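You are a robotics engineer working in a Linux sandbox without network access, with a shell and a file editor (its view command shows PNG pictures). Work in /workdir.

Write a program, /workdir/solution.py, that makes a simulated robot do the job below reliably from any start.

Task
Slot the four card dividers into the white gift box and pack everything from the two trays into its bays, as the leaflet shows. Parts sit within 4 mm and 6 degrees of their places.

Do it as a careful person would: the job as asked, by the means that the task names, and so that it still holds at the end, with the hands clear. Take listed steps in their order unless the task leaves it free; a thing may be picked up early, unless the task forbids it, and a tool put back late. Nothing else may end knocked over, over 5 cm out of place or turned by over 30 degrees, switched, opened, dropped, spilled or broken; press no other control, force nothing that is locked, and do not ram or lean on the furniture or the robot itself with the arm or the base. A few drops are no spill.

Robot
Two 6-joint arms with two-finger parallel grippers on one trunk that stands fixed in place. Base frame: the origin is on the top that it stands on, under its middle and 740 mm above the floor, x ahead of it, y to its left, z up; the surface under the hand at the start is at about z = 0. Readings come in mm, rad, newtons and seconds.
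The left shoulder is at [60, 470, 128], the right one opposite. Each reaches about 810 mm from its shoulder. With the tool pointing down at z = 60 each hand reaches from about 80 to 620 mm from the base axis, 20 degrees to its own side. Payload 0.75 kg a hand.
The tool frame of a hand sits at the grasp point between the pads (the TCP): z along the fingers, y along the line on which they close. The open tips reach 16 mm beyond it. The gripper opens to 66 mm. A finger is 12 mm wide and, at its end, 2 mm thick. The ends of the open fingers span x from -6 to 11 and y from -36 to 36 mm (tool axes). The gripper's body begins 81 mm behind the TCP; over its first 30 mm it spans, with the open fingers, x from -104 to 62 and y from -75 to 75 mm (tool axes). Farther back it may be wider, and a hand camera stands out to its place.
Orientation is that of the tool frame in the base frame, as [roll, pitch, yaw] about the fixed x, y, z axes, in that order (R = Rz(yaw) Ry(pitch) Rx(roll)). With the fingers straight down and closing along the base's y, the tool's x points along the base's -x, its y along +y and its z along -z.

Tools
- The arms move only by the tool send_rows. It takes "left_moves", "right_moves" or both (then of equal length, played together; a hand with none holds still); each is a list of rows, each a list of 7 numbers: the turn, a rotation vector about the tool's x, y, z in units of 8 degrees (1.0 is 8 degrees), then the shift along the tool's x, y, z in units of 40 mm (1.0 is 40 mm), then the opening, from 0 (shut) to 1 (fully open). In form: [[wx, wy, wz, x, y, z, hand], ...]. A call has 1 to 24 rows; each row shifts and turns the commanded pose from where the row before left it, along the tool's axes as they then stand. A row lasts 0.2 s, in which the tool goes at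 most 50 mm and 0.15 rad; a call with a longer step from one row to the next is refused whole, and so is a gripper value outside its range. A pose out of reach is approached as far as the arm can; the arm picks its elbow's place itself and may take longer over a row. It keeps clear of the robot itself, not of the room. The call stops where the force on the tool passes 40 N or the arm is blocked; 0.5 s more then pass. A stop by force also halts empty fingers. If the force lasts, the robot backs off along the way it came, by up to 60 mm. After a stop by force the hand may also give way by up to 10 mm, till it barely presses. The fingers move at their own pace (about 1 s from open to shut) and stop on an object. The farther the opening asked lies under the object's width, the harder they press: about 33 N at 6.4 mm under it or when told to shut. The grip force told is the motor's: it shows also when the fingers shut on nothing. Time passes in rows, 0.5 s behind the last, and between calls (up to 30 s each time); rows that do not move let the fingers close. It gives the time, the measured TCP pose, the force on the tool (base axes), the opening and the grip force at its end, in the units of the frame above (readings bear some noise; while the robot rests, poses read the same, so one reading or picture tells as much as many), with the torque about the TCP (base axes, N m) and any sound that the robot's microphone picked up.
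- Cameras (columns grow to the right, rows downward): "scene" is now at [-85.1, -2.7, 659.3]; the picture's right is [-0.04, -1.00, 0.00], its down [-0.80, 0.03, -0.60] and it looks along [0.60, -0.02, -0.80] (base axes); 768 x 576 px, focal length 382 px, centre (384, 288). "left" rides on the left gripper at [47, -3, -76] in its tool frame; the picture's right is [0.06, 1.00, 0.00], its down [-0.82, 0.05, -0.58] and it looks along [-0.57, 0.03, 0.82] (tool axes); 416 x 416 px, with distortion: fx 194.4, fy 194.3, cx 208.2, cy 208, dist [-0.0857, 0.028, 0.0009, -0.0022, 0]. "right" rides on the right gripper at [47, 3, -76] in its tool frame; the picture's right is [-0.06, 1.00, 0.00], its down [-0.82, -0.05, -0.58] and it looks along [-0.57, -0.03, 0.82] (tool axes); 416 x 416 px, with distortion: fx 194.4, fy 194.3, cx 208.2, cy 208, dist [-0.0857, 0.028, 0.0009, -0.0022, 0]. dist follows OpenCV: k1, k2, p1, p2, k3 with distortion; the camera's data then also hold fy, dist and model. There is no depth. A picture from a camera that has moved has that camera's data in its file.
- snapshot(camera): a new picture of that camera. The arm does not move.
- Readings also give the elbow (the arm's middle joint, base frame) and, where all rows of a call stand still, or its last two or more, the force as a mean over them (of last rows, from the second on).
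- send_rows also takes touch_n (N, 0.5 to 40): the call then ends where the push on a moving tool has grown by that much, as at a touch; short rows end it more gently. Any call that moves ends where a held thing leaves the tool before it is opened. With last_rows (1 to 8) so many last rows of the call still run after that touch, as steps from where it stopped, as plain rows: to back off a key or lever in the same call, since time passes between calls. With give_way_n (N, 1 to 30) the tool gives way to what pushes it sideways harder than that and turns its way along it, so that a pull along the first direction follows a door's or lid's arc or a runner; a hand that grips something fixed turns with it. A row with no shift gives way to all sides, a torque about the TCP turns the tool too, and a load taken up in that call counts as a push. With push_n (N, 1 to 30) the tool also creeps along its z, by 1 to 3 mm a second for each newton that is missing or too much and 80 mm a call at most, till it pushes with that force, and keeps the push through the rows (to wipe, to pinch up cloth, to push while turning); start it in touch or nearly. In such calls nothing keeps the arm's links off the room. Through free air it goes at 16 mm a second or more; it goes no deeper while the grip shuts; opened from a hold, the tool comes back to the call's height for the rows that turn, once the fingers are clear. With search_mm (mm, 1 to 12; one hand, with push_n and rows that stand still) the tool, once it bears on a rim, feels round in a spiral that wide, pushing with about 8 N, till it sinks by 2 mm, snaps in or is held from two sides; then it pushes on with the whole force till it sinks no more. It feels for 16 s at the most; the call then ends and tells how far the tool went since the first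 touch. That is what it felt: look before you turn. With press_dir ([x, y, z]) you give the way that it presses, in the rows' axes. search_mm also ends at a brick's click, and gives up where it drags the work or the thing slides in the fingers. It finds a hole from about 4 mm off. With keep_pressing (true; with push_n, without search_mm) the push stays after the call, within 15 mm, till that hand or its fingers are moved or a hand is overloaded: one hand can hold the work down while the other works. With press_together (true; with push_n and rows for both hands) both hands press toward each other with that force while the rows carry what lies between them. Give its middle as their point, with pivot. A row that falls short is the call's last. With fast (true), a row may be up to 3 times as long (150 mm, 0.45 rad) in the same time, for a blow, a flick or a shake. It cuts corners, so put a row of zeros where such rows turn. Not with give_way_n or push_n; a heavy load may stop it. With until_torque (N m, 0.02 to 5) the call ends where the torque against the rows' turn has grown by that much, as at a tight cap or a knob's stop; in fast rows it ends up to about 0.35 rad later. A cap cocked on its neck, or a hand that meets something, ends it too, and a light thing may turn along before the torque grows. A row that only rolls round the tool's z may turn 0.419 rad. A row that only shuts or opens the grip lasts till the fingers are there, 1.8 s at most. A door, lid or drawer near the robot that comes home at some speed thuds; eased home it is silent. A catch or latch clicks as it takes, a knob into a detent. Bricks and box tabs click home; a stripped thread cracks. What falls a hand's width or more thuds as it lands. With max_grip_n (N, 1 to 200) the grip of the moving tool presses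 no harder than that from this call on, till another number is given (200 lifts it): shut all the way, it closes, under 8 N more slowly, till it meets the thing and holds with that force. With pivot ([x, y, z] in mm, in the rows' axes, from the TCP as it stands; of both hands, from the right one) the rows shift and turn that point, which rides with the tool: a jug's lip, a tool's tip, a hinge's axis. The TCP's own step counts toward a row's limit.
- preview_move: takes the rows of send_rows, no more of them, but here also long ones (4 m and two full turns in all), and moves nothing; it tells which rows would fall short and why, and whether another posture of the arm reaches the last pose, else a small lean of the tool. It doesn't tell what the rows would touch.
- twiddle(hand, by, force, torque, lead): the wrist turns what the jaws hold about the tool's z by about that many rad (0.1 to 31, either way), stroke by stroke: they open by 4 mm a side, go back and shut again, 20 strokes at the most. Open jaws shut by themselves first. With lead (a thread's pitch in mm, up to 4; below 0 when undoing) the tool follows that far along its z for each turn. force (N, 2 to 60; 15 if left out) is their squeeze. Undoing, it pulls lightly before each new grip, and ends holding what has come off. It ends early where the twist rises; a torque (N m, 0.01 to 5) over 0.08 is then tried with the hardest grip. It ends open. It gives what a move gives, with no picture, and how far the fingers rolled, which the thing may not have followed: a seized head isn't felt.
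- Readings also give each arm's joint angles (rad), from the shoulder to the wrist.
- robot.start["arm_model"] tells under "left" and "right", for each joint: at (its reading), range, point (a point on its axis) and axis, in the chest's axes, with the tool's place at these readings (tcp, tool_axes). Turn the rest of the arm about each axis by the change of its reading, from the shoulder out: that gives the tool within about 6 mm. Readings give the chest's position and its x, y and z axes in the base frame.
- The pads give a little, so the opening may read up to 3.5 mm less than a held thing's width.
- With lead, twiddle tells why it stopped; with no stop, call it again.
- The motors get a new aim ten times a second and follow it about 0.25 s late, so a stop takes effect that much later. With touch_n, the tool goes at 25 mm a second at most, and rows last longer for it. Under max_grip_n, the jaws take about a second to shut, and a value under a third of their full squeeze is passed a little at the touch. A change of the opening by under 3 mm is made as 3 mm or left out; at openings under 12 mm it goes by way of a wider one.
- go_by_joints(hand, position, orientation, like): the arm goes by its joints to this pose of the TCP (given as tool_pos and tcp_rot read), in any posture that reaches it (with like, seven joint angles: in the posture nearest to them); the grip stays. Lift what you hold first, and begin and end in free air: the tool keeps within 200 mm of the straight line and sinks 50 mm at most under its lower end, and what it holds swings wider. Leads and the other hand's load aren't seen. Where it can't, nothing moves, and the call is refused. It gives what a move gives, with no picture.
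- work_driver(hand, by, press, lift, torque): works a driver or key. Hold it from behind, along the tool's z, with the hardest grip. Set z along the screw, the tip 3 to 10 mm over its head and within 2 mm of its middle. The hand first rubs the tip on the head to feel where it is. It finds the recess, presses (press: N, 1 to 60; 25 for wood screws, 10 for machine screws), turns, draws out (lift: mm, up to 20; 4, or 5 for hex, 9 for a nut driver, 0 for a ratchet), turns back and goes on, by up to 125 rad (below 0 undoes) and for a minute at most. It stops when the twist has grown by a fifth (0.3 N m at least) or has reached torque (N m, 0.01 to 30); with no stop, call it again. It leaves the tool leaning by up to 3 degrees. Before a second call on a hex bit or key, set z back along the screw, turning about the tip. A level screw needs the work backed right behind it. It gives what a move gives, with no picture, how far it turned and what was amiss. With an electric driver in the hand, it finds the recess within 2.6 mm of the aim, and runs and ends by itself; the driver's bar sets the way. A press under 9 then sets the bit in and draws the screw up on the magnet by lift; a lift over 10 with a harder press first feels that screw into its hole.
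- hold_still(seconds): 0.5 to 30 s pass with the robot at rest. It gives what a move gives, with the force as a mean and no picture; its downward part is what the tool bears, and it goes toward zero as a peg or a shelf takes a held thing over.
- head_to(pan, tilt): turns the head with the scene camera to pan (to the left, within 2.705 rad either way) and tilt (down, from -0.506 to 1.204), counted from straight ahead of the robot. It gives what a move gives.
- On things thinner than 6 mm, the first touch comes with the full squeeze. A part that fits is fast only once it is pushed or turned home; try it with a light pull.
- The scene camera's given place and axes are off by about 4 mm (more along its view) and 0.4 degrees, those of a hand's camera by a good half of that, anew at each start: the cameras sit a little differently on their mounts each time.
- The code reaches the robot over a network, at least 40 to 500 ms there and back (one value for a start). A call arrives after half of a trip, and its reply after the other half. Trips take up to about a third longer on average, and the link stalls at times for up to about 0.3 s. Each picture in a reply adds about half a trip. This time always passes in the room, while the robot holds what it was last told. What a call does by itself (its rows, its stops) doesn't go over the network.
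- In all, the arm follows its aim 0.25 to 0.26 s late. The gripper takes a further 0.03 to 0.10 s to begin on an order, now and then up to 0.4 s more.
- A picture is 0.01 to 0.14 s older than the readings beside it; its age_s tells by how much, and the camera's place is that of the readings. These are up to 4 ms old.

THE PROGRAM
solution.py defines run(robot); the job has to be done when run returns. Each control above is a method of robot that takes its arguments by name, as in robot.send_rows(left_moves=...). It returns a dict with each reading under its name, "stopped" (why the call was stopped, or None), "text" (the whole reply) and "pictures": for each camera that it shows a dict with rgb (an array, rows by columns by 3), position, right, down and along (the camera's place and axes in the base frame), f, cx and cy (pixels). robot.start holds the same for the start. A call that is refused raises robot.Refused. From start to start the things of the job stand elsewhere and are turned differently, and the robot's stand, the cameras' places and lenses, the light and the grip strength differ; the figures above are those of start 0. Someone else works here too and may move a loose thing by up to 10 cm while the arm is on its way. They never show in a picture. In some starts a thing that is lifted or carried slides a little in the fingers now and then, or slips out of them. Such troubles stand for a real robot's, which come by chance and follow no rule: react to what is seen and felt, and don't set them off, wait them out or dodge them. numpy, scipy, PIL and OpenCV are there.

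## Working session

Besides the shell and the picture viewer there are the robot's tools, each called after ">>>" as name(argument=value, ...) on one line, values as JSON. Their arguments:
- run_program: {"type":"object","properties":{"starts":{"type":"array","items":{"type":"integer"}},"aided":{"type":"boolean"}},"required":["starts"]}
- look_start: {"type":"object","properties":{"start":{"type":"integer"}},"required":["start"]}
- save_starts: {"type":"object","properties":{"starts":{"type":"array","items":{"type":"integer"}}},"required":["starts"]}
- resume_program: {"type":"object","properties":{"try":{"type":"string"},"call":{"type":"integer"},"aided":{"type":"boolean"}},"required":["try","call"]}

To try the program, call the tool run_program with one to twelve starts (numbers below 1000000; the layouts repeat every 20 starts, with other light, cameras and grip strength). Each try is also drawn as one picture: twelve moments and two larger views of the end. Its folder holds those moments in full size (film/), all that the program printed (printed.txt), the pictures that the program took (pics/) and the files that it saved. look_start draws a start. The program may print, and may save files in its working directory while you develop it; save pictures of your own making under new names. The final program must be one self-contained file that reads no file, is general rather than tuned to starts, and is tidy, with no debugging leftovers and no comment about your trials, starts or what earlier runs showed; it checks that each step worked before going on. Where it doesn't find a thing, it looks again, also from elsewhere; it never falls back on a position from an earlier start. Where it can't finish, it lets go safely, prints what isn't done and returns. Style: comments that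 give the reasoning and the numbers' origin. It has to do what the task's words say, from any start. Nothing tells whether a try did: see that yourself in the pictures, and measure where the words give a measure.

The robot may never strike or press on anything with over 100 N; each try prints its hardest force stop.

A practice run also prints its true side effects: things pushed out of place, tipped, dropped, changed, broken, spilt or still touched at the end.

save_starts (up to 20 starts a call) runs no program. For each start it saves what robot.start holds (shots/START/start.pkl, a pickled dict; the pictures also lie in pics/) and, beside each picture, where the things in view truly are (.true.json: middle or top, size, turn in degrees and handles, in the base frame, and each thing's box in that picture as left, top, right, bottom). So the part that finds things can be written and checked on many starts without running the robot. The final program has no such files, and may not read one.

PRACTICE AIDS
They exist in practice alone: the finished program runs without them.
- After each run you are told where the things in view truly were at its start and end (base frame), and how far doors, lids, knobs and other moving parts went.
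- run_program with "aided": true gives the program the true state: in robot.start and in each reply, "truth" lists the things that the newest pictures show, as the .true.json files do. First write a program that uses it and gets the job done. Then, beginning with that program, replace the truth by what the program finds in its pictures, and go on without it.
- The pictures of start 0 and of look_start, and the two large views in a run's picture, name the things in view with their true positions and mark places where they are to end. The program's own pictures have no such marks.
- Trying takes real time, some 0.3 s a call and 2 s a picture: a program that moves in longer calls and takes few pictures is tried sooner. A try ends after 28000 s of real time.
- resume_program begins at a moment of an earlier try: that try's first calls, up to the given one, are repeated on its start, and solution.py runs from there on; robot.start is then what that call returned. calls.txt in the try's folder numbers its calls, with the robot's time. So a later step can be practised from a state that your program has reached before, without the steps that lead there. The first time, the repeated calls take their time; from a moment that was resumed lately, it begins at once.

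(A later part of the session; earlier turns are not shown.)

```bash
cd /workdir && cat src/d_arm.py src/e_find.py
```

```text
# ----------------------------------------------------------------------------
# The arms
# ----------------------------------------------------------------------------
OPEN = 66.0
TIP = 16.0                           # the fingertips lie this far beyond the TCP
DOWN = np.diag([-1.0, 1.0, -1.0, 1.0])  # the tool pointing down, closing along y
JOINTS = [0, 1, 3, 4, 5, 6]          # the third of the seven readings is no joint on this arm
STIFFNESS = np.array([80, 80, 80, 10, 10, 10])  # N m a rad, from the forces read against the joints' lag


def finger_shape(side, swell=0.0):
    """One finger, measured from its pad. It is a wedge: 10 mm wide and sharp at the tip."""
    def level(z, x0, x1, y0, y1):
        return [(x, side * y, z) for x in (x0 - swell, x1 + swell) for y in (y0 - swell / 2, y1 + swell)]
    tip, waist = level(TIP + swell, -1.3, 8.9, 0.5, 0.8), level(-25, -16, 16.8, 4.1, 19.9)
    return Shape([Solid(tip + waist),
                  Solid(waist + level(-38, -22, 27, 5, 25) + level(-57, -28, 27, 6, 26) + level(-78, -18, 18, 6, 26),
                        spacing=6)])


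def finger_bulk(side):
    """The room that a finger needs, measured by pushing it against an edge at several depths."""
    levels = ((TIP, -6, 10, 1.8), (-34, -20, 21, 19.5), (-57, -28, 27, 26), (-78, -18, 18, 26))
    return Shape([Solid([(x, side * y, z) for z, x0, x1, thick in levels for x in (x0, x1) for y in (0, thick)])])


FINGERS = {side: finger_shape(side) for side in (-1, 1)}
FINGER_BULKS = {side: finger_bulk(side) for side in (-1, 1)}
FINGER_BLINDS = {side: finger_shape(side, 1.2) for side in (-1, 1)}  # what they hide, with a margin
# The gripper's body, the wrist, and the housing that stands out on the side away from the camera.
PALM = Shape([block((-36, 36), (-77, 77), (-114, -76), spacing=8), block((-34, 34), (-34, 34), (-230, -114), spacing=8),
              block((-106, -30), (-30, 30), (-165, -81), spacing=8)])
LENS = Shape([block((30, 63), (-18, 18), (-92, -68), spacing=8)])
LINK = Shape([block((-45, 45), (-45, 45), (-30, 336), spacing=40)])  # the upper arm and the forearm, 306 and 300 mm
# The foot and the mast of the scene camera, between the arms. The robot keeps its hands off them, as preview_move tells.
MAST = Shape([block((-90, 30), (-30, 30), (0, 160), spacing=15), block((-120, -20), (-30, 30), (160, 700), spacing=15)])


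def hand_bodies(T, opening, fingers=FINGER_BULKS):
    return [(fingers[s], T @ pose(y=s * opening / 2)) for s in (-1, 1)] + [(PALM, T), (LENS, T)]


def link_between(a, b):
    T = np.eye(4)
    T[:3, 2], T[:3, 3] = unit(b - a), a
    T[:3, 0] = unit(np.cross(T[:3, 2], (0.01, 0.01, 1)))
    T[:3, 1] = np.cross(T[:3, 2], T[:3, 0])
    return LINK, T


def glide(A, B, share):
    """A tool pose between two. Turning by yaw keeps the wrist off the end of its range."""
    a, b = (Rotation.from_matrix((T @ DOWN)[:3, :3]).as_euler('xyz', degrees=True) for T in (A, B))
    roll, pitch, yaw = a + share * (b - a)
    return pose(*(A[:3, 3] + share * (B[:3, 3] - A[:3, 3])), yaw, pitch, roll) @ DOWN


class Arm:
    """An arm's geometry, where it truly is, and how it trails its command.

    `error` is what the pictures have taught: the offsets of the six joint readings, then a step
    each for the arm's foot, for the camera's mount, and for what is left over near this posture.
    """

    def __init__(self, side, start, at):
        self.side, self.sign, self.at = side, 1 if side == 'left' else -1, at
        model, chest = start['arm_model'][side], np.array(start['chest position'], float)
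        self.zero = np.array(model['at'])[JOINTS]
        self.limits = np.array(model['range'])[JOINTS]
        self.points = np.array(model['point'])[JOINTS] + chest
        self.axes = unit(np.array(model['axis'])[JOINTS])
        self.tool = pose(*(model['tcp'] + chest))
        self.tool[:3, :3] = Rotation.from_matrix(np.array(model['tool_axes']).T).as_matrix()
        self.foot = pose(*self.points[0, :2])
        self.error = np.zeros(24)
        self.read(start)
        self.mount = inv(self.reading) @ View(start['pictures'][side]).T
        self.aim, self.opening = None, OPEN  # what was last commanded: joint angles (None: unknown) and mm
        # Friction: a joint trails its command by `sag`, plus or minus `stick` by the way it last went
        # (`heading`, -1 to 1). In rad, measured with small steps. The shoulder carries the arm's weight.
        self.sag = np.array([0, -22, -4.5, 0, -1.5, 0]) / 1000
        self.stick = np.array([2.5, 20, 7.5, 2.5, 3, 3]) / 1000
        self.heading = np.zeros(6)

    def read(self, reply):
        self.reading = pose(*reply[self.side + '_tool_pos'], *np.array(reply[self.side + '_tcp_rot'])[::-1] / DEG)
        # The pose is read more finely than the joints, so they are worked back from it.
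        rough = np.array(reply[self.side + '_joint angles'])[JOINTS]
        self.q = self.solve(self.reading, rough, rough)
        self.width, self.squeeze = reply[self.side + '_gripper_width'], reply[self.side + '_gripper_force']
        self.pose = self.true(self.q)

    def chain(self, q):
        """The tool's pose, and a point on each joint's axis and its direction."""
        T, points, axes = np.eye(4), [], []
        for point, axis, angle in zip(self.points, self.axes, q - self.zero):
            points.append(apply(T, point))
            axes.append(T[:3, :3] @ axis)
            link = twist(np.r_[0, 0, 0, axis * angle])
            link[:3, 3] = point - link[:3, :3] @ point
            T = T @ link
        return T @ self.tool, np.array(points), np.array(axes)

    def jacobian(self, q):
        """The tool's pose and its step, in its own axes, for a turn of each joint."""
        T, points, axes = self.chain(q)
        return T, np.c_[np.cross(axes, T[:3, 3] - points) @ T[:3, :3], axes @ T[:3, :3]].T

    def solve(self, target, q, otherwise=None):
        """The joint angles for a pose by the arm's model, from a guess, if there are any."""
        for _ in range(25):
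            T, J = self.jacobian(q)
            change = np.linalg.solve(J, step_of(inv(T) @ target))
            q = q + change * min(1, 0.4 / (np.abs(change).max() + 1e-12))
            if np.abs(change).max() < 2e-5:
                return q
        return otherwise

    def stand(self):
        return self.foot @ twist(self.error[6:12]) @ inv(self.foot)

    def true(self, q):
        return self.stand() @ self.chain(q + self.error[:6])[0] @ twist(self.error[18:])

    def camera(self):
        return self.pose @ self.mount @ twist(self.error[12:18])

    def nominal(self, T):
        return inv(self.stand()) @ T @ inv(twist(self.error[18:]))

    def wrist(self, T):
        """The way from the shoulder to the wrist, for a true pose."""
        return apply(self.nominal(T) @ inv(self.tool), self.points[4]) - self.points[1]

    def stretch(self, T):
        """The arm is straight at 606 mm."""
        return np.linalg.norm(self.wrist(T))

    def elbow_out(self, T):
        """How far the elbow swings out sideways beyond the shoulder, as it does when the arm folds."""
        x, y, z = self.wrist(T)
        rise = np.arctan2(z, np.hypot(x, y)) + np.arccos(min(1.0, self.stretch(T) / 606))
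        return 306 * np.cos(rise) * self.sign * y / np.hypot(x, y)

    def has_room(self, T):
        """Whether elbow and wrist stay off the trunk, and off the wall that stands 180 mm beside the shoulder."""
        x, y, z = self.wrist(T)
        return self.elbow_out(T) < 70 and x > -30 and self.sign * y < 80 and z > 0

    def joints_for(self, T, guess=None, margin=0.05):
        """The joint readings at which the tool is truly at a pose; None if it can't get there."""
        if self.stretch(T) > 596:
            return None
        q = self.solve(self.nominal(T), (self.q if guess is None else guess) + self.error[:6])
        if q is None:
            return None
        q = q - self.error[:6]
        return q if ((q > self.limits[:, 0] + margin) & (q < self.limits[:, 1] - margin)).all() else None

    def bodies(self, fingers=FINGER_BULKS):
        points = apply(self.stand(), self.chain(self.q + self.error[:6])[1])
        return (hand_bodies(self.pose, self.width, fingers)
                + [link_between(points[1], points[2]), link_between(points[2], points[4])])

    def aims_along(self, waypoints, pace):
        """Joint commands, one a row, that lead through true poses in spite of the friction."""
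        aims, q, here = [], self.q, self.pose
        for there in waypoints:
            distance, angle = apart(here, there)
            count = int(np.ceil(max(distance / pace, angle / (pace / 5.5), 1e-6)))
            # Longer stretches start and end gently.
            shares = np.arange(1, count + 1) / count if count < 3 else np.r_[np.arange(count) + 0.5, count] / count
            for share in shares:
                goal = self.joints_for(glide(here, there, share), q)
                if goal is None:
                    raise Trouble('the %s arm cannot reach %s' % (self.side, there[:3, 3].round()))
                # A joint that has only a little way to go gets only a part of its friction made up for.
                turn = np.clip((goal - q) / (0.002, 0.002, 0.003, 0.004, 0.004, 0.004), -1, 1)
                self.heading += np.abs(turn) * (np.sign(turn) - self.heading)
                aims.append(goal + self.sag + self.stick * self.heading)
                q = goal
            here = there
        return aims

    def lead_for(self, force):
        """By how much the commands must lead the joints for the fingertips to exert a force in N."""
        T, points, axes = self.chain(self.q)
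        return np.cross(axes, apply(T, (0, 0, TIP)) - points) @ force / 1000 / STIFFNESS

    def rows_for(self, aims):
        """Each command as a step from the one before, split where it is too long for one row."""
        rows = []
        for aim in aims:
            A, B = self.chain(self.aim)[0], self.chain(aim)[0]
            distance, angle = apart(A, B)
            count = int(np.ceil(max(distance / 49, angle / 8.4, 1e-6)))
            poses = [between(A, B, k / count) for k in range(count + 1)]
            rows += [step_of(inv(a) @ b) for a, b in zip(poses, poses[1:])]
            self.aim = aim
        return [[*(step[3:] / (8 * DEG)), *(step[:3] / 40)] for step in rows]

    def learn_lag(self):
        """After a free move, take in a part of the lag that was not foreseen; much of it is chance."""
        news = np.clip(self.aim - self.q - self.sag - self.stick * self.heading, -0.012, 0.012)
        share = np.array([0, 0.5, 0, 0, 0, 0]) * np.abs(self.heading)
        self.sag += 0.4 * (1 - share) * news
        self.stick += 0.4 * share * news * np.sign(self.heading)


# ----------------------------------------------------------------------------
# Finding a thing in a picture
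# ----------------------------------------------------------------------------
def likeness(seen, colour):
    """How well colours match (0 to 1), from their logs. Shade and blur may darken and dull one."""
    bright = (seen - colour).mean(-1)
    seen, colour = seen - seen.mean(-1, keepdims=True), colour - colour.mean(-1, keepdims=True)
    vivid = np.clip((seen * colour).sum(-1) / ((colour ** 2).sum(-1) + 1e-6), 0.55, 1.25)
    hue = ((seen - vivid[..., None] * colour) ** 2).sum(-1)
    return np.exp(-0.5 * (hue / 0.2 ** 2 + (bright / np.where(bright > 0, 0.4, 0.55)) ** 2))


def agreement(view, outline, fit, number):
    """The share of a body's outline that is there, less if it has the wrong colour."""
    own = outline.owners == number
    colour = likeness(outline.seen(view)[own], outline.colours[own]).mean()
    return fit[outline.body == number].mean() * min(1.0, colour / 0.65)


def search(view, shape, T, half, turns, cell, count):
    """The likeliest poses of a shape, shifted from T by up to `half` and turned by any of `turns`.

    A pose scores where the shape's colour lies just inside its outline and not just outside.
    Seen on level planes, a shift of the shape is a shift of the picture, which makes that quick.
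    """
    n, pad = int(half / cell), int((1.3 * shape.radius + 12) / cell)
    grid = np.arange(-n - pad, n + pad + 1) * cell
    middle = apply(T, shape.middle)
    plane = np.stack(np.meshgrid(grid + middle[0], grid + middle[1], [0.0], indexing='ij'), -1)[:, :, 0]
    logs, maps, best, best_turn = {}, {}, np.zeros((2 * n + 1,) * 2, np.float32), np.zeros((2 * n + 1,) * 2)
    for turn in turns:
        body = [(shape, about(middle, pose(yaw=turn)) @ T)]
        spacing = shape.radius * view.f[0] / np.linalg.norm(view.T[:3, 3] - middle) / 9
        outline = Outline(view, body, [0], spacing)
        points = outline.points(body)
        points[:, 2] = np.round(points[:, 2] / (3 * cell)) * 3 * cell
        uv = view.project(points)
        to_plane = np.linalg.inv(np.stack([view.project(points + axis) - uv for axis in np.eye(3)[:2]], 2))
        sides = [points[:, :2] - middle[:2] + np.einsum('nij,nj->ni', to_plane, outline.uv - uv + k * outline.normal)
                 for k in (-1.4, 1.4)]
        sides = np.clip(np.round(np.array(sides) / cell).astype(int) + pad, 0, 2 * pad)
        total, full = np.zeros_like(best), 1e-6
        for side, i in zip(*np.nonzero(outline.owners == 0)):
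            colour, height = outline.colours[side, i], points[i, 2]
            key = (height, *np.round(colour / 0.3))
            if height not in logs:
                logs[height] = np.log(sample(view.smooth, view.project(plane + (0, 0, height)))) - view.tint
            if key not in maps:
                maps[key] = likeness(logs[height], colour).astype(np.float32)
            (a, b), (c, d) = sides[side, i], sides[1 - side, i]
            total += maps[key][a:a + 2 * n + 1, b:b + 2 * n + 1] - maps[key][c:c + 2 * n + 1, d:d + 2 * n + 1]
            full += 1 if outline.owners[1 - side, i] else 1 - likeness(outline.colours[1 - side, i], colour)
        best_turn[total / full > best] = turn
        best = np.maximum(best, total / full)
    peaks = np.argwhere((best == cv2.dilate(best, np.ones((5, 5)))) & (best > 0))
    peaks = peaks[np.argsort(-best[peaks[:, 0], peaks[:, 1]])[:count]]
    return [(best[i, j], pose((i - n) * cell, (j - n) * cell) @ about(middle, pose(yaw=best_turn[i, j])) @ T)
            for i, j in peaks]


def hunt(views, outlines, bodies, frame, doubt):
    """The step of a frame that best lays outlines, moving with it, on the edges in their pictures.

    Many steps within the doubt are tried; each round closes in on the best ones with less blur.
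    """
    random, mean, cloud = np.random.default_rng(0), np.zeros(6), 1.5 * doubt
    for blur, count in ((4.0, 4000), (3.0, 1000), (2.0, 600), (1.3, 600)):
        steps = random.multivariate_normal(mean, cloud, count)
        turns, scores = Rotation.from_rotvec(-steps[:, 3:]).as_matrix(), []
        for view, outline in zip(views, outlines):
            log = np.log(cv2.GaussianBlur(view.smooth, (0, 0), blur / 2))
            points = apply(inv(frame), outline.points(bodies)) @ turns + steps[:, None, :3]
            uv = view.pixel(apply(inv(view.T) @ frame, points))
            change = sample(log, uv + blur * outline.normal) - sample(log, uv - blur * outline.normal)
            score = np.clip((change * outline.change).sum(2) / np.maximum(outline.contrast, 0.3), -0.6, 0.6)
            scores.append(score * view.sees(uv))
        score = np.hstack(scores).mean(1) - 0.001 * (steps @ np.linalg.inv(doubt) * steps).sum(1)
        best = steps[np.argsort(-score)[:12]]
        mean, cloud = best[:4].mean(0), 1.5 * np.cov(best.T) + 0.03 * cloud
    return mean


def sights(views, bodies, spacing):
    """The views that show enough of the first body, and its outlines in them."""
    outlines = [Outline(view, bodies, [0], spacing) for view in views]
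    enough = [len(outline.uv) >= 8 for outline in outlines]
    return list(itertools.compress(views, enough)), list(itertools.compress(outlines, enough))


def snap(views, shape, T, others, doubt, reaches=(4.0, 2.5)):
    """Pull one shape onto the pictures' edges. Gives its pose, the share of its visible outline
    that is there (and in the right colour), and the number of points on that outline."""
    first, information = T, np.linalg.inv(doubt)
    for reach in reaches:
        bodies = [(shape, T)] + others
        views, outlines = sights(views, bodies, 2.0)
        if not views:
            return T, 0.0, 0
        design = np.vstack([outline.motion(view, bodies)[0] for view, outline in zip(views, outlines)])
        places, worth = np.hstack([outline.find_edges(view, reach) for view, outline in zip(views, outlines)])
        step, _, fit = settle(design, places, worth, information, step_of(inv(T) @ first),
                              np.maximum(0.7, reach * np.array([0.5, 0.35, 0.25])))
        T = T @ twist(step)
    total, ends = 0.0, np.cumsum([len(outline.uv) for outline in outlines])
    for view, outline, part in zip(views, outlines, np.split(fit, ends)):
        outline.motion(view, [(shape, T)] + others)
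        total += agreement(view, outline, part, 0) * len(part)
    return T, total / len(fit), len(fit)


def snaps(views, shape, T, others, doubt, count):
    """`snap` from several starts all over a doubt, since the edges of other things may trap a single one."""
    steps = np.r_[np.zeros((1, 6)), np.random.default_rng(0).multivariate_normal(np.zeros(6), doubt, count - 1)]
    return [snap(views, shape, T @ twist(step), others, doubt) for step in steps]


def home_in(views, shape, T, others, doubt):
    """Like `snap`, but from anywhere within a wide doubt."""
    bodies = [(shape, T)] + others
    showing, outlines = sights(views, bodies, 9.0 if shape.radius > LARGE else 4.0)
    if not showing:
        return T, 0.0, 0
    return snap(views, shape, T @ twist(hunt(showing, outlines, bodies, T, doubt)), others, doubt / 9)
```

```bash
cd /workdir && cat src/f_world.py src/g_rig.py
```

```text
# ----------------------------------------------------------------------------
# What is believed about the arms, the cameras and the things: one Kalman filter
# ----------------------------------------------------------------------------
class Place:
    """A pose, `local`, on a holder: an arm, a thing, or None for the room."""

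    def __init__(self, holder, local):
        self.holder, self.local = holder, local

    @property
    def pose(self):
        return self.local if self.holder is None else self.holder.pose @ self.local

    @property
    def spot(self):
        return tuple(self.local[:2, 3].round())


class Thing(Place):
    def __init__(self, kind, at):
        super().__init__(None, np.eye(4))
        self.kind, self.shape, self.at = kind, SHAPES[kind], at
        self.match, self.points = 1.0, 0  # how the last picture agreed, and on how many points
        self.lost, self.grip = False, None
        self.tried = collections.Counter()  # grips and stopovers, so that one that keeps failing is given up

    @property
    def body(self):
        return self.shape, self.pose

    @property
    def middle(self):
        return apply(self.pose, self.shape.middle)

    def rides_on(self, other):
        return self is other or (isinstance(self.holder, Thing) and self.holder.rides_on(other))


def resting(shape, T, shift, turn, rise=0.1, tilt=0.1):
    """The doubt about a shape that can shift and turn on a level surface, but hardly rise or tilt."""
    return seen_from(T, pose(*apply(T, shape.middle)), spread((shift, shift, rise), (tilt, tilt, turn)))


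def in_fingers(thing, slide, swivel):
    """The doubt about a held thing, which can only slide and swivel in the plane of the pads."""
    return seen_from(thing.local, np.eye(4), spread((slide, slide / 20, slide), (swivel / 20, swivel, swivel / 20)))


def pierces_wall(corners):
    """Whether some of a thing's corners, in the box's axes, lie well inside its walls and some outside."""
    outside = (np.abs(corners[corners[:, 2] < RIM - 3, :2]) - (BOX_X, BOX_Y)).max(1)
    return (outside < -5).any() and (outside > 1).any()


SLACK = spread(0.6, 0.2)             # what joint offsets leave unexplained of a hand's pose
MOUNT = spread((2.5, 2.5, 4), 0.25)  # how far a hand's camera sits from its given place
HEAD = 48                            # the scene camera's place in the state, after the arms'


class World:
    def __init__(self, start):
        self.arms = [Arm('left', start, 0), Arm('right', start, 24)]
        self.head = View(start['pictures']['scene']).T
        self.things, self.tints = [], {}
        # The wrist joints carry most of the 2 to 6 degrees by which a hand is misread.
        arm = block_diag(np.diag((np.array([1.2, 1.2, 1.2, 4, 2.5, 3.5]) * DEG) ** 2),
                         spread(4, 0.8), MOUNT, SLACK)
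        self.doubt = block_diag(arm, arm, spread((4, 4, 7), 0.45))
        for arm in self.arms:
            # All the same, the fingertips lie within some millimetres of their reading.
            self.learn(self.sway(arm)[:3], np.zeros(3), 7.0 ** 2 * np.eye(3))

    def add(self, kind, T):
        thing = Thing(kind, len(self.doubt))
        self.doubt = block_diag(self.doubt, np.zeros((6, 6)))
        self.stand(thing, T, resting(thing.shape, T, 5, 3, 0.2, 0.15))
        self.things.append(thing)

    def of_kind(self, *kinds):
        return [thing for thing in self.things if thing.kind in kinds]

    @property
    def box(self):
        return self.of_kind('box')[0]

    def known(self, *without):
        """The things whose places are known, but for some and for what rides on those."""
        without = [*without, *(thing for thing in self.things if thing.lost)]
        return [thing for thing in self.things if not any(thing.rides_on(other) for other in without)]

    def bodies(self, *without):
        return [thing.body for thing in self.known(*without)]

    def loaded(self, thing):
        """The shape of a thing together with what rides on it."""
        parts = [other for other in self.things if other is thing or (other.rides_on(thing) and not other.lost)]
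        return joined([(part.shape, inv(thing.pose) @ part.pose) for part in parts]) if parts[1:] else thing.shape

    def support(self, thing, least=25):
        """How the last picture agreed with a thing and its load; 1 if it showed too few points of them."""
        parts = [other for other in self.known() if other.rides_on(thing)]
        points = sum(part.points for part in parts)
        return sum(part.match * part.points for part in parts) / points if points > least else 1.0

    def ground(self, point):
        """The tray or the box that lies under a point, if any."""
        for thing in self.known():
            if thing.kind in FURNITURE and (np.abs(apply(inv(thing.pose), point)) < thing.shape.high)[:2].all():
                return thing
        return None

    def level(self, shape, T):
        """The height of the surface under a shape: a tray's floor, the box's, or the table."""
        return 0.0 if self.ground(apply(T, shape.middle)) is None else FLOOR

    def is_free(self, shape, T, *without):
        """Two things can't stand in one place, but rough poses may overlap a little. Bottles stand in the insert."""
        for thing in self.known(*without) if shape.radius < LARGE else ():
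            if thing.kind == 'box' and pierces_wall(apply(inv(thing.pose) @ T, shape.corners)):
                return False
            if thing.kind in FURNITURE or (thing.kind == 'insert' and shape.is_round):
                continue
            offset = np.abs(apply(inv(thing.pose) @ T, shape.middle) - thing.shape.middle)
            if (offset < (thing.shape.high - thing.shape.low) / 2 + 3).all() or gap([(shape, T)], [thing.body], 0) < -4:
                return False
        return True

    def block(self, at):
        return np.eye(6, len(self.doubt), at)

    def sway(self, part):
        """The step of an arm's tool or of a thing, in its own axes, for a step of the state."""
        if part is None:
            return np.zeros((6, len(self.doubt)))
        if isinstance(part, Thing):
            return self.block(part.at) + adjoint(inv(part.local)) @ self.sway(part.holder)
        return (part.jacobian(part.q + part.error[:6])[1] @ self.block(part.at)
                + adjoint(inv(part.pose) @ part.foot) @ self.block(part.at + 6) + self.block(part.at + 18))

    def camera(self, arm):
        """The pose and the sway of an arm's camera, or of the scene camera for None."""
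        if arm is None:
            return self.head, self.block(HEAD)
        return arm.camera(), adjoint(inv(arm.mount)) @ self.sway(arm) + self.block(arm.at + 12)

    def shift(self, step):
        for arm in self.arms:
            arm.error += step[arm.at:arm.at + 24]
            arm.pose = arm.true(arm.q)
        self.head = self.head @ twist(step[HEAD:HEAD + 6])
        for thing in self.things:
            thing.local = thing.local @ twist(step[thing.at:thing.at + 6])

    def learn(self, design, news, noise):
        gain = np.linalg.solve(design @ self.doubt @ design.T + noise, design @ self.doubt).T
        self.shift(gain @ news)
        self.doubt -= gain @ design @ self.doubt
        self.doubt = (self.doubt + self.doubt.T) / 2

    def loosen(self, at, doubt, keep=1.0):
        """Add doubt to six numbers of the state, and keep only a share of what was known of them."""
        self.doubt[at:at + 6] *= keep
        self.doubt[:, at:at + 6] *= keep
        self.doubt[at:at + 6, at:at + 6] += doubt

    def moved(self, arm, before):
        """An arm's slack belongs to a posture; it fades over about 150 mm or 40 degrees."""
        distance, angle = apart(before, arm.pose)
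        keep = np.exp(-distance / 150 - angle / 40)
        self.loosen(arm.at + 18, (1 - keep ** 2) * SLACK, keep)
        arm.error[18:] *= keep
        arm.pose = arm.true(arm.q)

    def hand_over(self, thing, holder):
        """From now on the thing rides with another holder."""
        change, sway, T = np.eye(len(self.doubt)), self.sway(thing), thing.pose
        thing.holder, thing.local = holder, T if holder is None else inv(holder.pose) @ T
        change[thing.at:thing.at + 6] = sway - adjoint(inv(thing.local)) @ self.sway(holder)
        self.doubt = change @ self.doubt @ change.T

    def put(self, thing, holder, local, doubt):
        """Believe a thing to be somewhere new, whatever was believed before."""
        thing.holder, thing.local, thing.lost = holder, local, False
        self.loosen(thing.at, doubt, 0.0)

    def stand(self, thing, T, doubt):
        """Believe a thing to rest at a pose, and to ride with what lies under it."""
        holder = None if thing.kind in FURNITURE else self.ground(apply(T, thing.shape.middle))
        self.put(thing, holder, T if holder is None else inv(holder.pose) @ T, doubt)

    def view(self, picture, arm):
        view = View(picture)
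        view.T, view.tint = self.camera(arm)[0], self.tints.get(arm, np.zeros(3))
        return view

    def blinds(self):
        return [body for arm in self.arms for body in arm.bodies(FINGER_BLINDS)]

    def rough_step(self, view, arm, things):
        """Where a camera's pose is much in doubt, the step of the state that brings it near."""
        bodies = [thing.body for thing in things] + self.blinds()
        sway = self.camera(arm)[1]
        doubt = sway @ self.doubt @ sway.T + spread(3, 0.2)
        step = hunt([view], [Outline(view, bodies, range(len(things)), 9.0)], bodies, view.T, doubt)
        return self.doubt @ sway.T @ np.linalg.solve(doubt, -step)

    def fit(self, view, arm, things, rough):
        """Fit the state to the edges of some things, and note how each of them agrees.

        Gives the step that was made and the doubt that is left.
        """
        information, total = np.linalg.inv(self.doubt), np.zeros(len(self.doubt))
        if rough:
            total = self.rough_step(view, arm, things)
            self.shift(total)
        view.fit = 0.0
        for thing in things:
            thing.match, thing.points = 0.0, 0
        for limit in (9, 6, 4, 3) if rough else (12, 6, 3):
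            view.T, camera_sway = self.camera(arm)
            bodies = [thing.body for thing in things] + self.blinds()
            outline = Outline(view, bodies, range(len(things)))
            if len(outline.uv) < 10:
                return total, self.doubt
            of_body, of_camera = outline.motion(view, bodies)
            design = of_camera @ camera_sway
            for number, thing in enumerate(things):
                design[outline.body == number] += of_body[outline.body == number] @ self.sway(thing)
            reach = np.clip(1.5 + 2.5 * np.sqrt((design @ self.doubt * design).sum(1)), 2, limit)
            # From close by, the errors of the shapes count for more than those of the picture.
            finest = np.maximum(0.7, 1.2 * np.linalg.norm(of_body[:, :3], axis=1))
            widths = [np.maximum(finest, reach * share) for share in (0.5, 0.4, 0.3, 0.22)]
            step, normal, fit = settle(design, *outline.find_edges(view, reach), information, -total, widths)
            self.shift(step)
            total = total + step
        view.T, view.fit = self.camera(arm)[0], fit.mean()
        outline.motion(view, [thing.body for thing in things] + self.blinds())
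        light = outline.colours.min(2) > np.log(60)
        if light.any() and view.fit > 0.45:
            view.tint = view.tint + 0.7 * np.median((outline.seen(view) - outline.colours)[light], axis=0)
        for number in np.unique(outline.body):
            things[number].match = agreement(view, outline, fit, number)
            things[number].points = (outline.body == number).sum()
        doubt = np.linalg.inv(normal)
        return total, (doubt + doubt.T) / 2

    def look(self, picture, arm, rough=False):
        """Learn from one picture. A thing that plainly isn't there is left out, lest it mislead."""
        things = self.known()
        for thing in things:
            # No shape is exact, so many pictures must not add up to certainty.
            self.loosen(thing.at, spread((0.1, 0.1, 0.02), (0.02, 0.02, 0.05)))
        self.loosen(HEAD if arm is None else arm.at + 18, spread(0.1, 0.03))
        view = self.view(picture, arm)
        step, doubt = self.fit(view, arm, things, rough)
        there = self.known(*(thing for thing in things if self.support(thing) < (0.3 if thing.kind in FURNITURE else 0.2)))
        if 0 < len(there) < len(things) and not rough:
            self.shift(-step)
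            view = self.view(picture, arm)
            doubt = self.fit(view, arm, there, rough)[1]
        self.doubt, self.tints[arm] = doubt, view.tint
        return view

    def look_together(self, pictures, arms):
        """Learn from the pictures of several hands, and note how each thing agrees with all of them."""
        views, sums = [], np.zeros((len(self.things), 2))
        for picture, arm in zip(pictures, arms):
            views.append(self.look(picture, arm))
            sums += [(thing.match * thing.points, thing.points) for thing in self.things]
        for thing, (total, points) in zip(self.things, sums):
            thing.match, thing.points = total / max(points, 1), points
        return views

    def chase(self, views, thing, doubt, perches=()):
        """Seek a thing within a wide doubt of its pose, or caught up near some perches. Believe only a far better match."""
        shape, others = self.loaded(thing), self.bodies(thing) + self.blinds()
        _, before, shown = snap(views, shape, thing.pose, others, spread(0.3, 0.2), [2.5])
        if before > (0.7 if perches else 0.6):
            return False
        # A slight tilt is more often a misfit than a thing that has caught on something.
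        fits = [fit for fit in (home_in(views, shape, T, others, resting(shape, T, 5, 5, 4, 7)) for T in perches)
                if (apply(fit[0], shape.corners) - apply(thing.pose, shape.corners))[:, 2].max() > 5]
        fits += [home_in(views, shape, thing.pose, others, doubt)] + snaps(views, shape, thing.pose, others, doubt, 30)
        for T, match, points in sorted(fits, key=lambda fit: -fit[1]):
            sunk = thing.kind not in FURNITURE and lowest(shape, T) < self.level(shape, T) - 2.5
            better = match > max(0.4, before + 0.18) and points > max(25, 0.6 * shown)
            if better and not sunk and self.is_free(thing.shape, T, thing):
                thing.local = thing.local @ inv(thing.pose) @ T
                self.loosen(thing.at, doubt / 16)
                return True
        return False

    def align_fingers(self, pictures, arm):
        """The open fingers' tips show how the camera sits on the hand. Tells whether they were made out.

        In the mean of several pictures the fingers stay sharp while the background fades.
        """
        view = View(dict(pictures[0], rgb=np.mean([picture['rgb'] for picture in pictures], axis=0)))
        fingers, step = hand_bodies(pose(z=1000), OPEN, FINGERS)[:2], np.zeros(6)
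        for reach in (None, 6, 3, 2):
            view.T = pose(z=1000) @ arm.mount @ twist(step)
            outline = Outline(view, fingers, [0, 1], 1.5)
            outline.keep((outline.local[:, 2] > -20) & (outline.owners < 0).any(0))
            if reach is None:
                step -= hunt([view], [outline], fingers, view.T, MOUNT)
                continue
            more, normal, fit = settle(outline.motion(view, fingers)[1], *outline.find_edges(view, reach),
                                       np.linalg.inv(MOUNT), -step, np.maximum(0.7, reach * np.array([0.5, 0.35, 0.25])))
            step += more
        if fit.mean() > 0.85:
            self.learn(self.block(arm.at + 12), step - arm.error[12:18], np.linalg.inv(normal) + spread(0.3, 0.1))
        return fit.mean() > 0.85


# ----------------------------------------------------------------------------
# Moving and looking
# ----------------------------------------------------------------------------
FINGERTIPS = np.array([(x, y, TIP) for x in (-6, 9) for y in (-15, 15)], float)
CLEAR = 118.0  # the height at which things travel: 30 mm over the bottles, the tallest things here
PRESS = 3.0    # N: several times the weight of what is dragged, and far too little to dent a carton


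def within_reach(arm, T):
    """A pose, drawn in toward the shoulder as far as needed, or moved off it: a wall stands beside the elbow."""
    inward = unit(np.r_[arm.points[1, :2] - T[:2, 3], 0])
    while arm.stretch(T) > 588 and np.linalg.norm(arm.points[1, :2] - T[:2, 3]) > 100:
        T = shifted(T, 3 * inward)
    while arm.elbow_out(T) > 50:
        T = shifted(T, -3 * inward)
    return T


class Rig:
    def __init__(self, robot):
        self.robot, self.world = robot, World(robot.start)
        self.arms = self.world.arms

    def other(self, arm):
        return self.arms[arm is self.arms[0]]

    def held(self, arm):
        return next((thing for thing in self.world.things if thing.holder is arm), None)

    def call(self, control, **arguments):
        try:
            reply = getattr(self.robot, control)(**arguments)
        except self.robot.Refused as refusal:
            raise Trouble('%s was refused: %s' % (control, refusal))
        for arm in self.arms:
            before = arm.pose
            arm.read(reply)
            self.world.moved(arm, before)
        return reply

    def anchor(self, arm):
        """Rows go on from the last command, which a stop leaves unknown. This gives a known one."""
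        aim = arm.solve(raised(arm.reading, 5), arm.q, arm.q) + arm.sag
        T = arm.chain(aim)[0]
        self.call('go_by_joints', hand=arm.side, position=T[:3, 3].tolist(),
                  orientation=Rotation.from_matrix(T[:3, :3]).as_euler('xyz').tolist(),
                  like=np.insert(arm.q, 2, 0).tolist())
        arm.aim, arm.heading = aim, np.zeros(6)

    def send(self, arm, waypoints, pace=40.0, force=(0, 0, 0), **options):
        """Through true poses, at a pace in mm a row. Two still rows at the end let the joints come to rest."""
        if arm.aim is None:
            self.anchor(arm)
        aims = [aim + arm.lead_for(force) for aim in arm.aims_along(waypoints, pace)]
        rows = [[*map(float, row), arm.opening / OPEN] for row in arm.rows_for(aims) + [[0] * 6] * 2]
        last, arm.aim = arm.aim, None
        for first in range(0, len(rows), 24):
            reply = self.call('send_rows', **{arm.side + '_moves': rows[first:first + 24]}, **options)
            if reply['stopped'] or 'out of reach' in reply['text']:
                raise Trouble('the %s arm was stopped: %s' % (arm.side, reply['stopped'] or 'out of reach'))
        arm.aim = last

    def move(self, arm, waypoints, pace=40.0):
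        self.send(arm, waypoints, pace)
        arm.learn_lag()

    def creep(self, arm, T, step=6.0):
        """Go down to a pose in short steps, correcting on the way. Tells how far above it the hand stays.

        Corrections that ride on a steady descent hold the line to about 0.4 mm. The hand is soft, so
        it meets things with a few newtons only; two steps in a row that fall well short show that.
        """
        poor = 0
        for _ in range(int(abs(arm.pose[2, 3] - T[2, 3]) / step) + 5):
            left = arm.pose[2, 3] - T[2, 3]
            height = left * (1 - 1 / np.ceil(left / step - 0.2)) if left > step else 0.0
            self.move(arm, [raised(T, height)], pace=step / 2.5)
            short = arm.pose[2, 3] - T[2, 3] - height
            poor = poor + 1 if short > (left - height) * 0.6 else 0
            if poor == 2 or (height == 0 and short < 1.0):
                break
        return arm.pose[2, 3] - T[2, 3]

    def drag(self, arm, shift):
        """Press the fingertips on what lies under them and draw them along. Tells how far they went.

        The pull grows by what the soft arm gives over the way that is left, so it can't overshoot.
        """
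        force = np.array([0, 0, -PRESS])
        self.send(arm, [raised(arm.pose, -1)], force=force)
        first = arm.pose
        for _ in range(14):
            went = (apply(arm.pose, (0, 0, TIP)) - apply(first, (0, 0, TIP))) * (1, 1, 0)
            if (shift - went) @ unit(shift) < 0.3 or np.linalg.norm(force[:2]) > PRESS:
                break
            self.send(arm, [shifted(first, shift)], 1.5, force)
            force += 0.14 * unit(shift - went) * max(1.5, np.linalg.norm(shift - went))
        self.send(arm, [arm.pose], force=(0, 0, -PRESS))
        return went

    def fingers(self, arm, opening, force=None):
        arm.opening = min(opening, OPEN)
        self.send(arm, [], **({} if force is None else {'max_grip_n': force}))

    def extremes(self, arm):
        """The fingertips and the corners of what they hold, in the tool's axes."""
        thing = self.held(arm)
        return FINGERTIPS if thing is None else np.r_[FINGERTIPS, apply(thing.local, thing.shape.corners)]

    def above(self, arm, T, height):
        """A pose, raised if need be till the hand and its load are all above a height."""
        return within_reach(arm, raised(T, max(0.0, height - apply(T, self.extremes(arm))[:, 2].min())))

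    def travel(self, arm, T):
        """Up, across at a clear height, and down to a pose."""
        A, B = (self.above(arm, X, CLEAR) for X in (arm.pose, T))
        way = [glide(A, B, share) for share in (0.25, 0.5, 0.75)]
        self.move(arm, [A, *(within_reach(arm, X) for X in way if arm.elbow_out(X) > 55), B, T])

    def park(self, arm):
        """Beside its tray, where the hand hides nothing from the scene camera."""
        T = pose(300, arm.sign * 500, 230) @ DOWN
        if apart(arm.pose, T)[0] > 30:
            self.travel(arm, T)

    def picture(self, arm):
        name = 'scene' if arm is None else arm.side
        return self.robot.snapshot(camera=name)['pictures'][name]

    def look(self, arm):
        return self.world.look(self.picture(arm), arm)

    def follow(self, arms, thing, doubt=None, perches=(), least=0.0):
        """Look from some hands. Pick up a thing's trail if it has shifted within a doubt, or what is under it has.

        The thing counts as lost if its match stays under `least`.
        """
        world, pictures = self.world, [self.picture(arm) for arm in arms]
        views, ground = world.look_together(pictures, arms), world.ground(thing.middle)
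        if ground and world.support(ground, 100) < 0.45:
            if world.chase(views, ground, resting(ground.shape, ground.pose, 12, 3)):
                views = world.look_together(pictures, arms)
            if world.support(ground, 100) < 0.28:
                raise Trouble('the %s is not where it was' % ground.kind)
        if doubt is not None and world.chase(views, thing, doubt, perches):
            world.look_together(pictures, arms)
        if world.support(thing) < least:
            thing.lost = True
            raise Trouble('the %s is not where it should be' % thing.kind)
```

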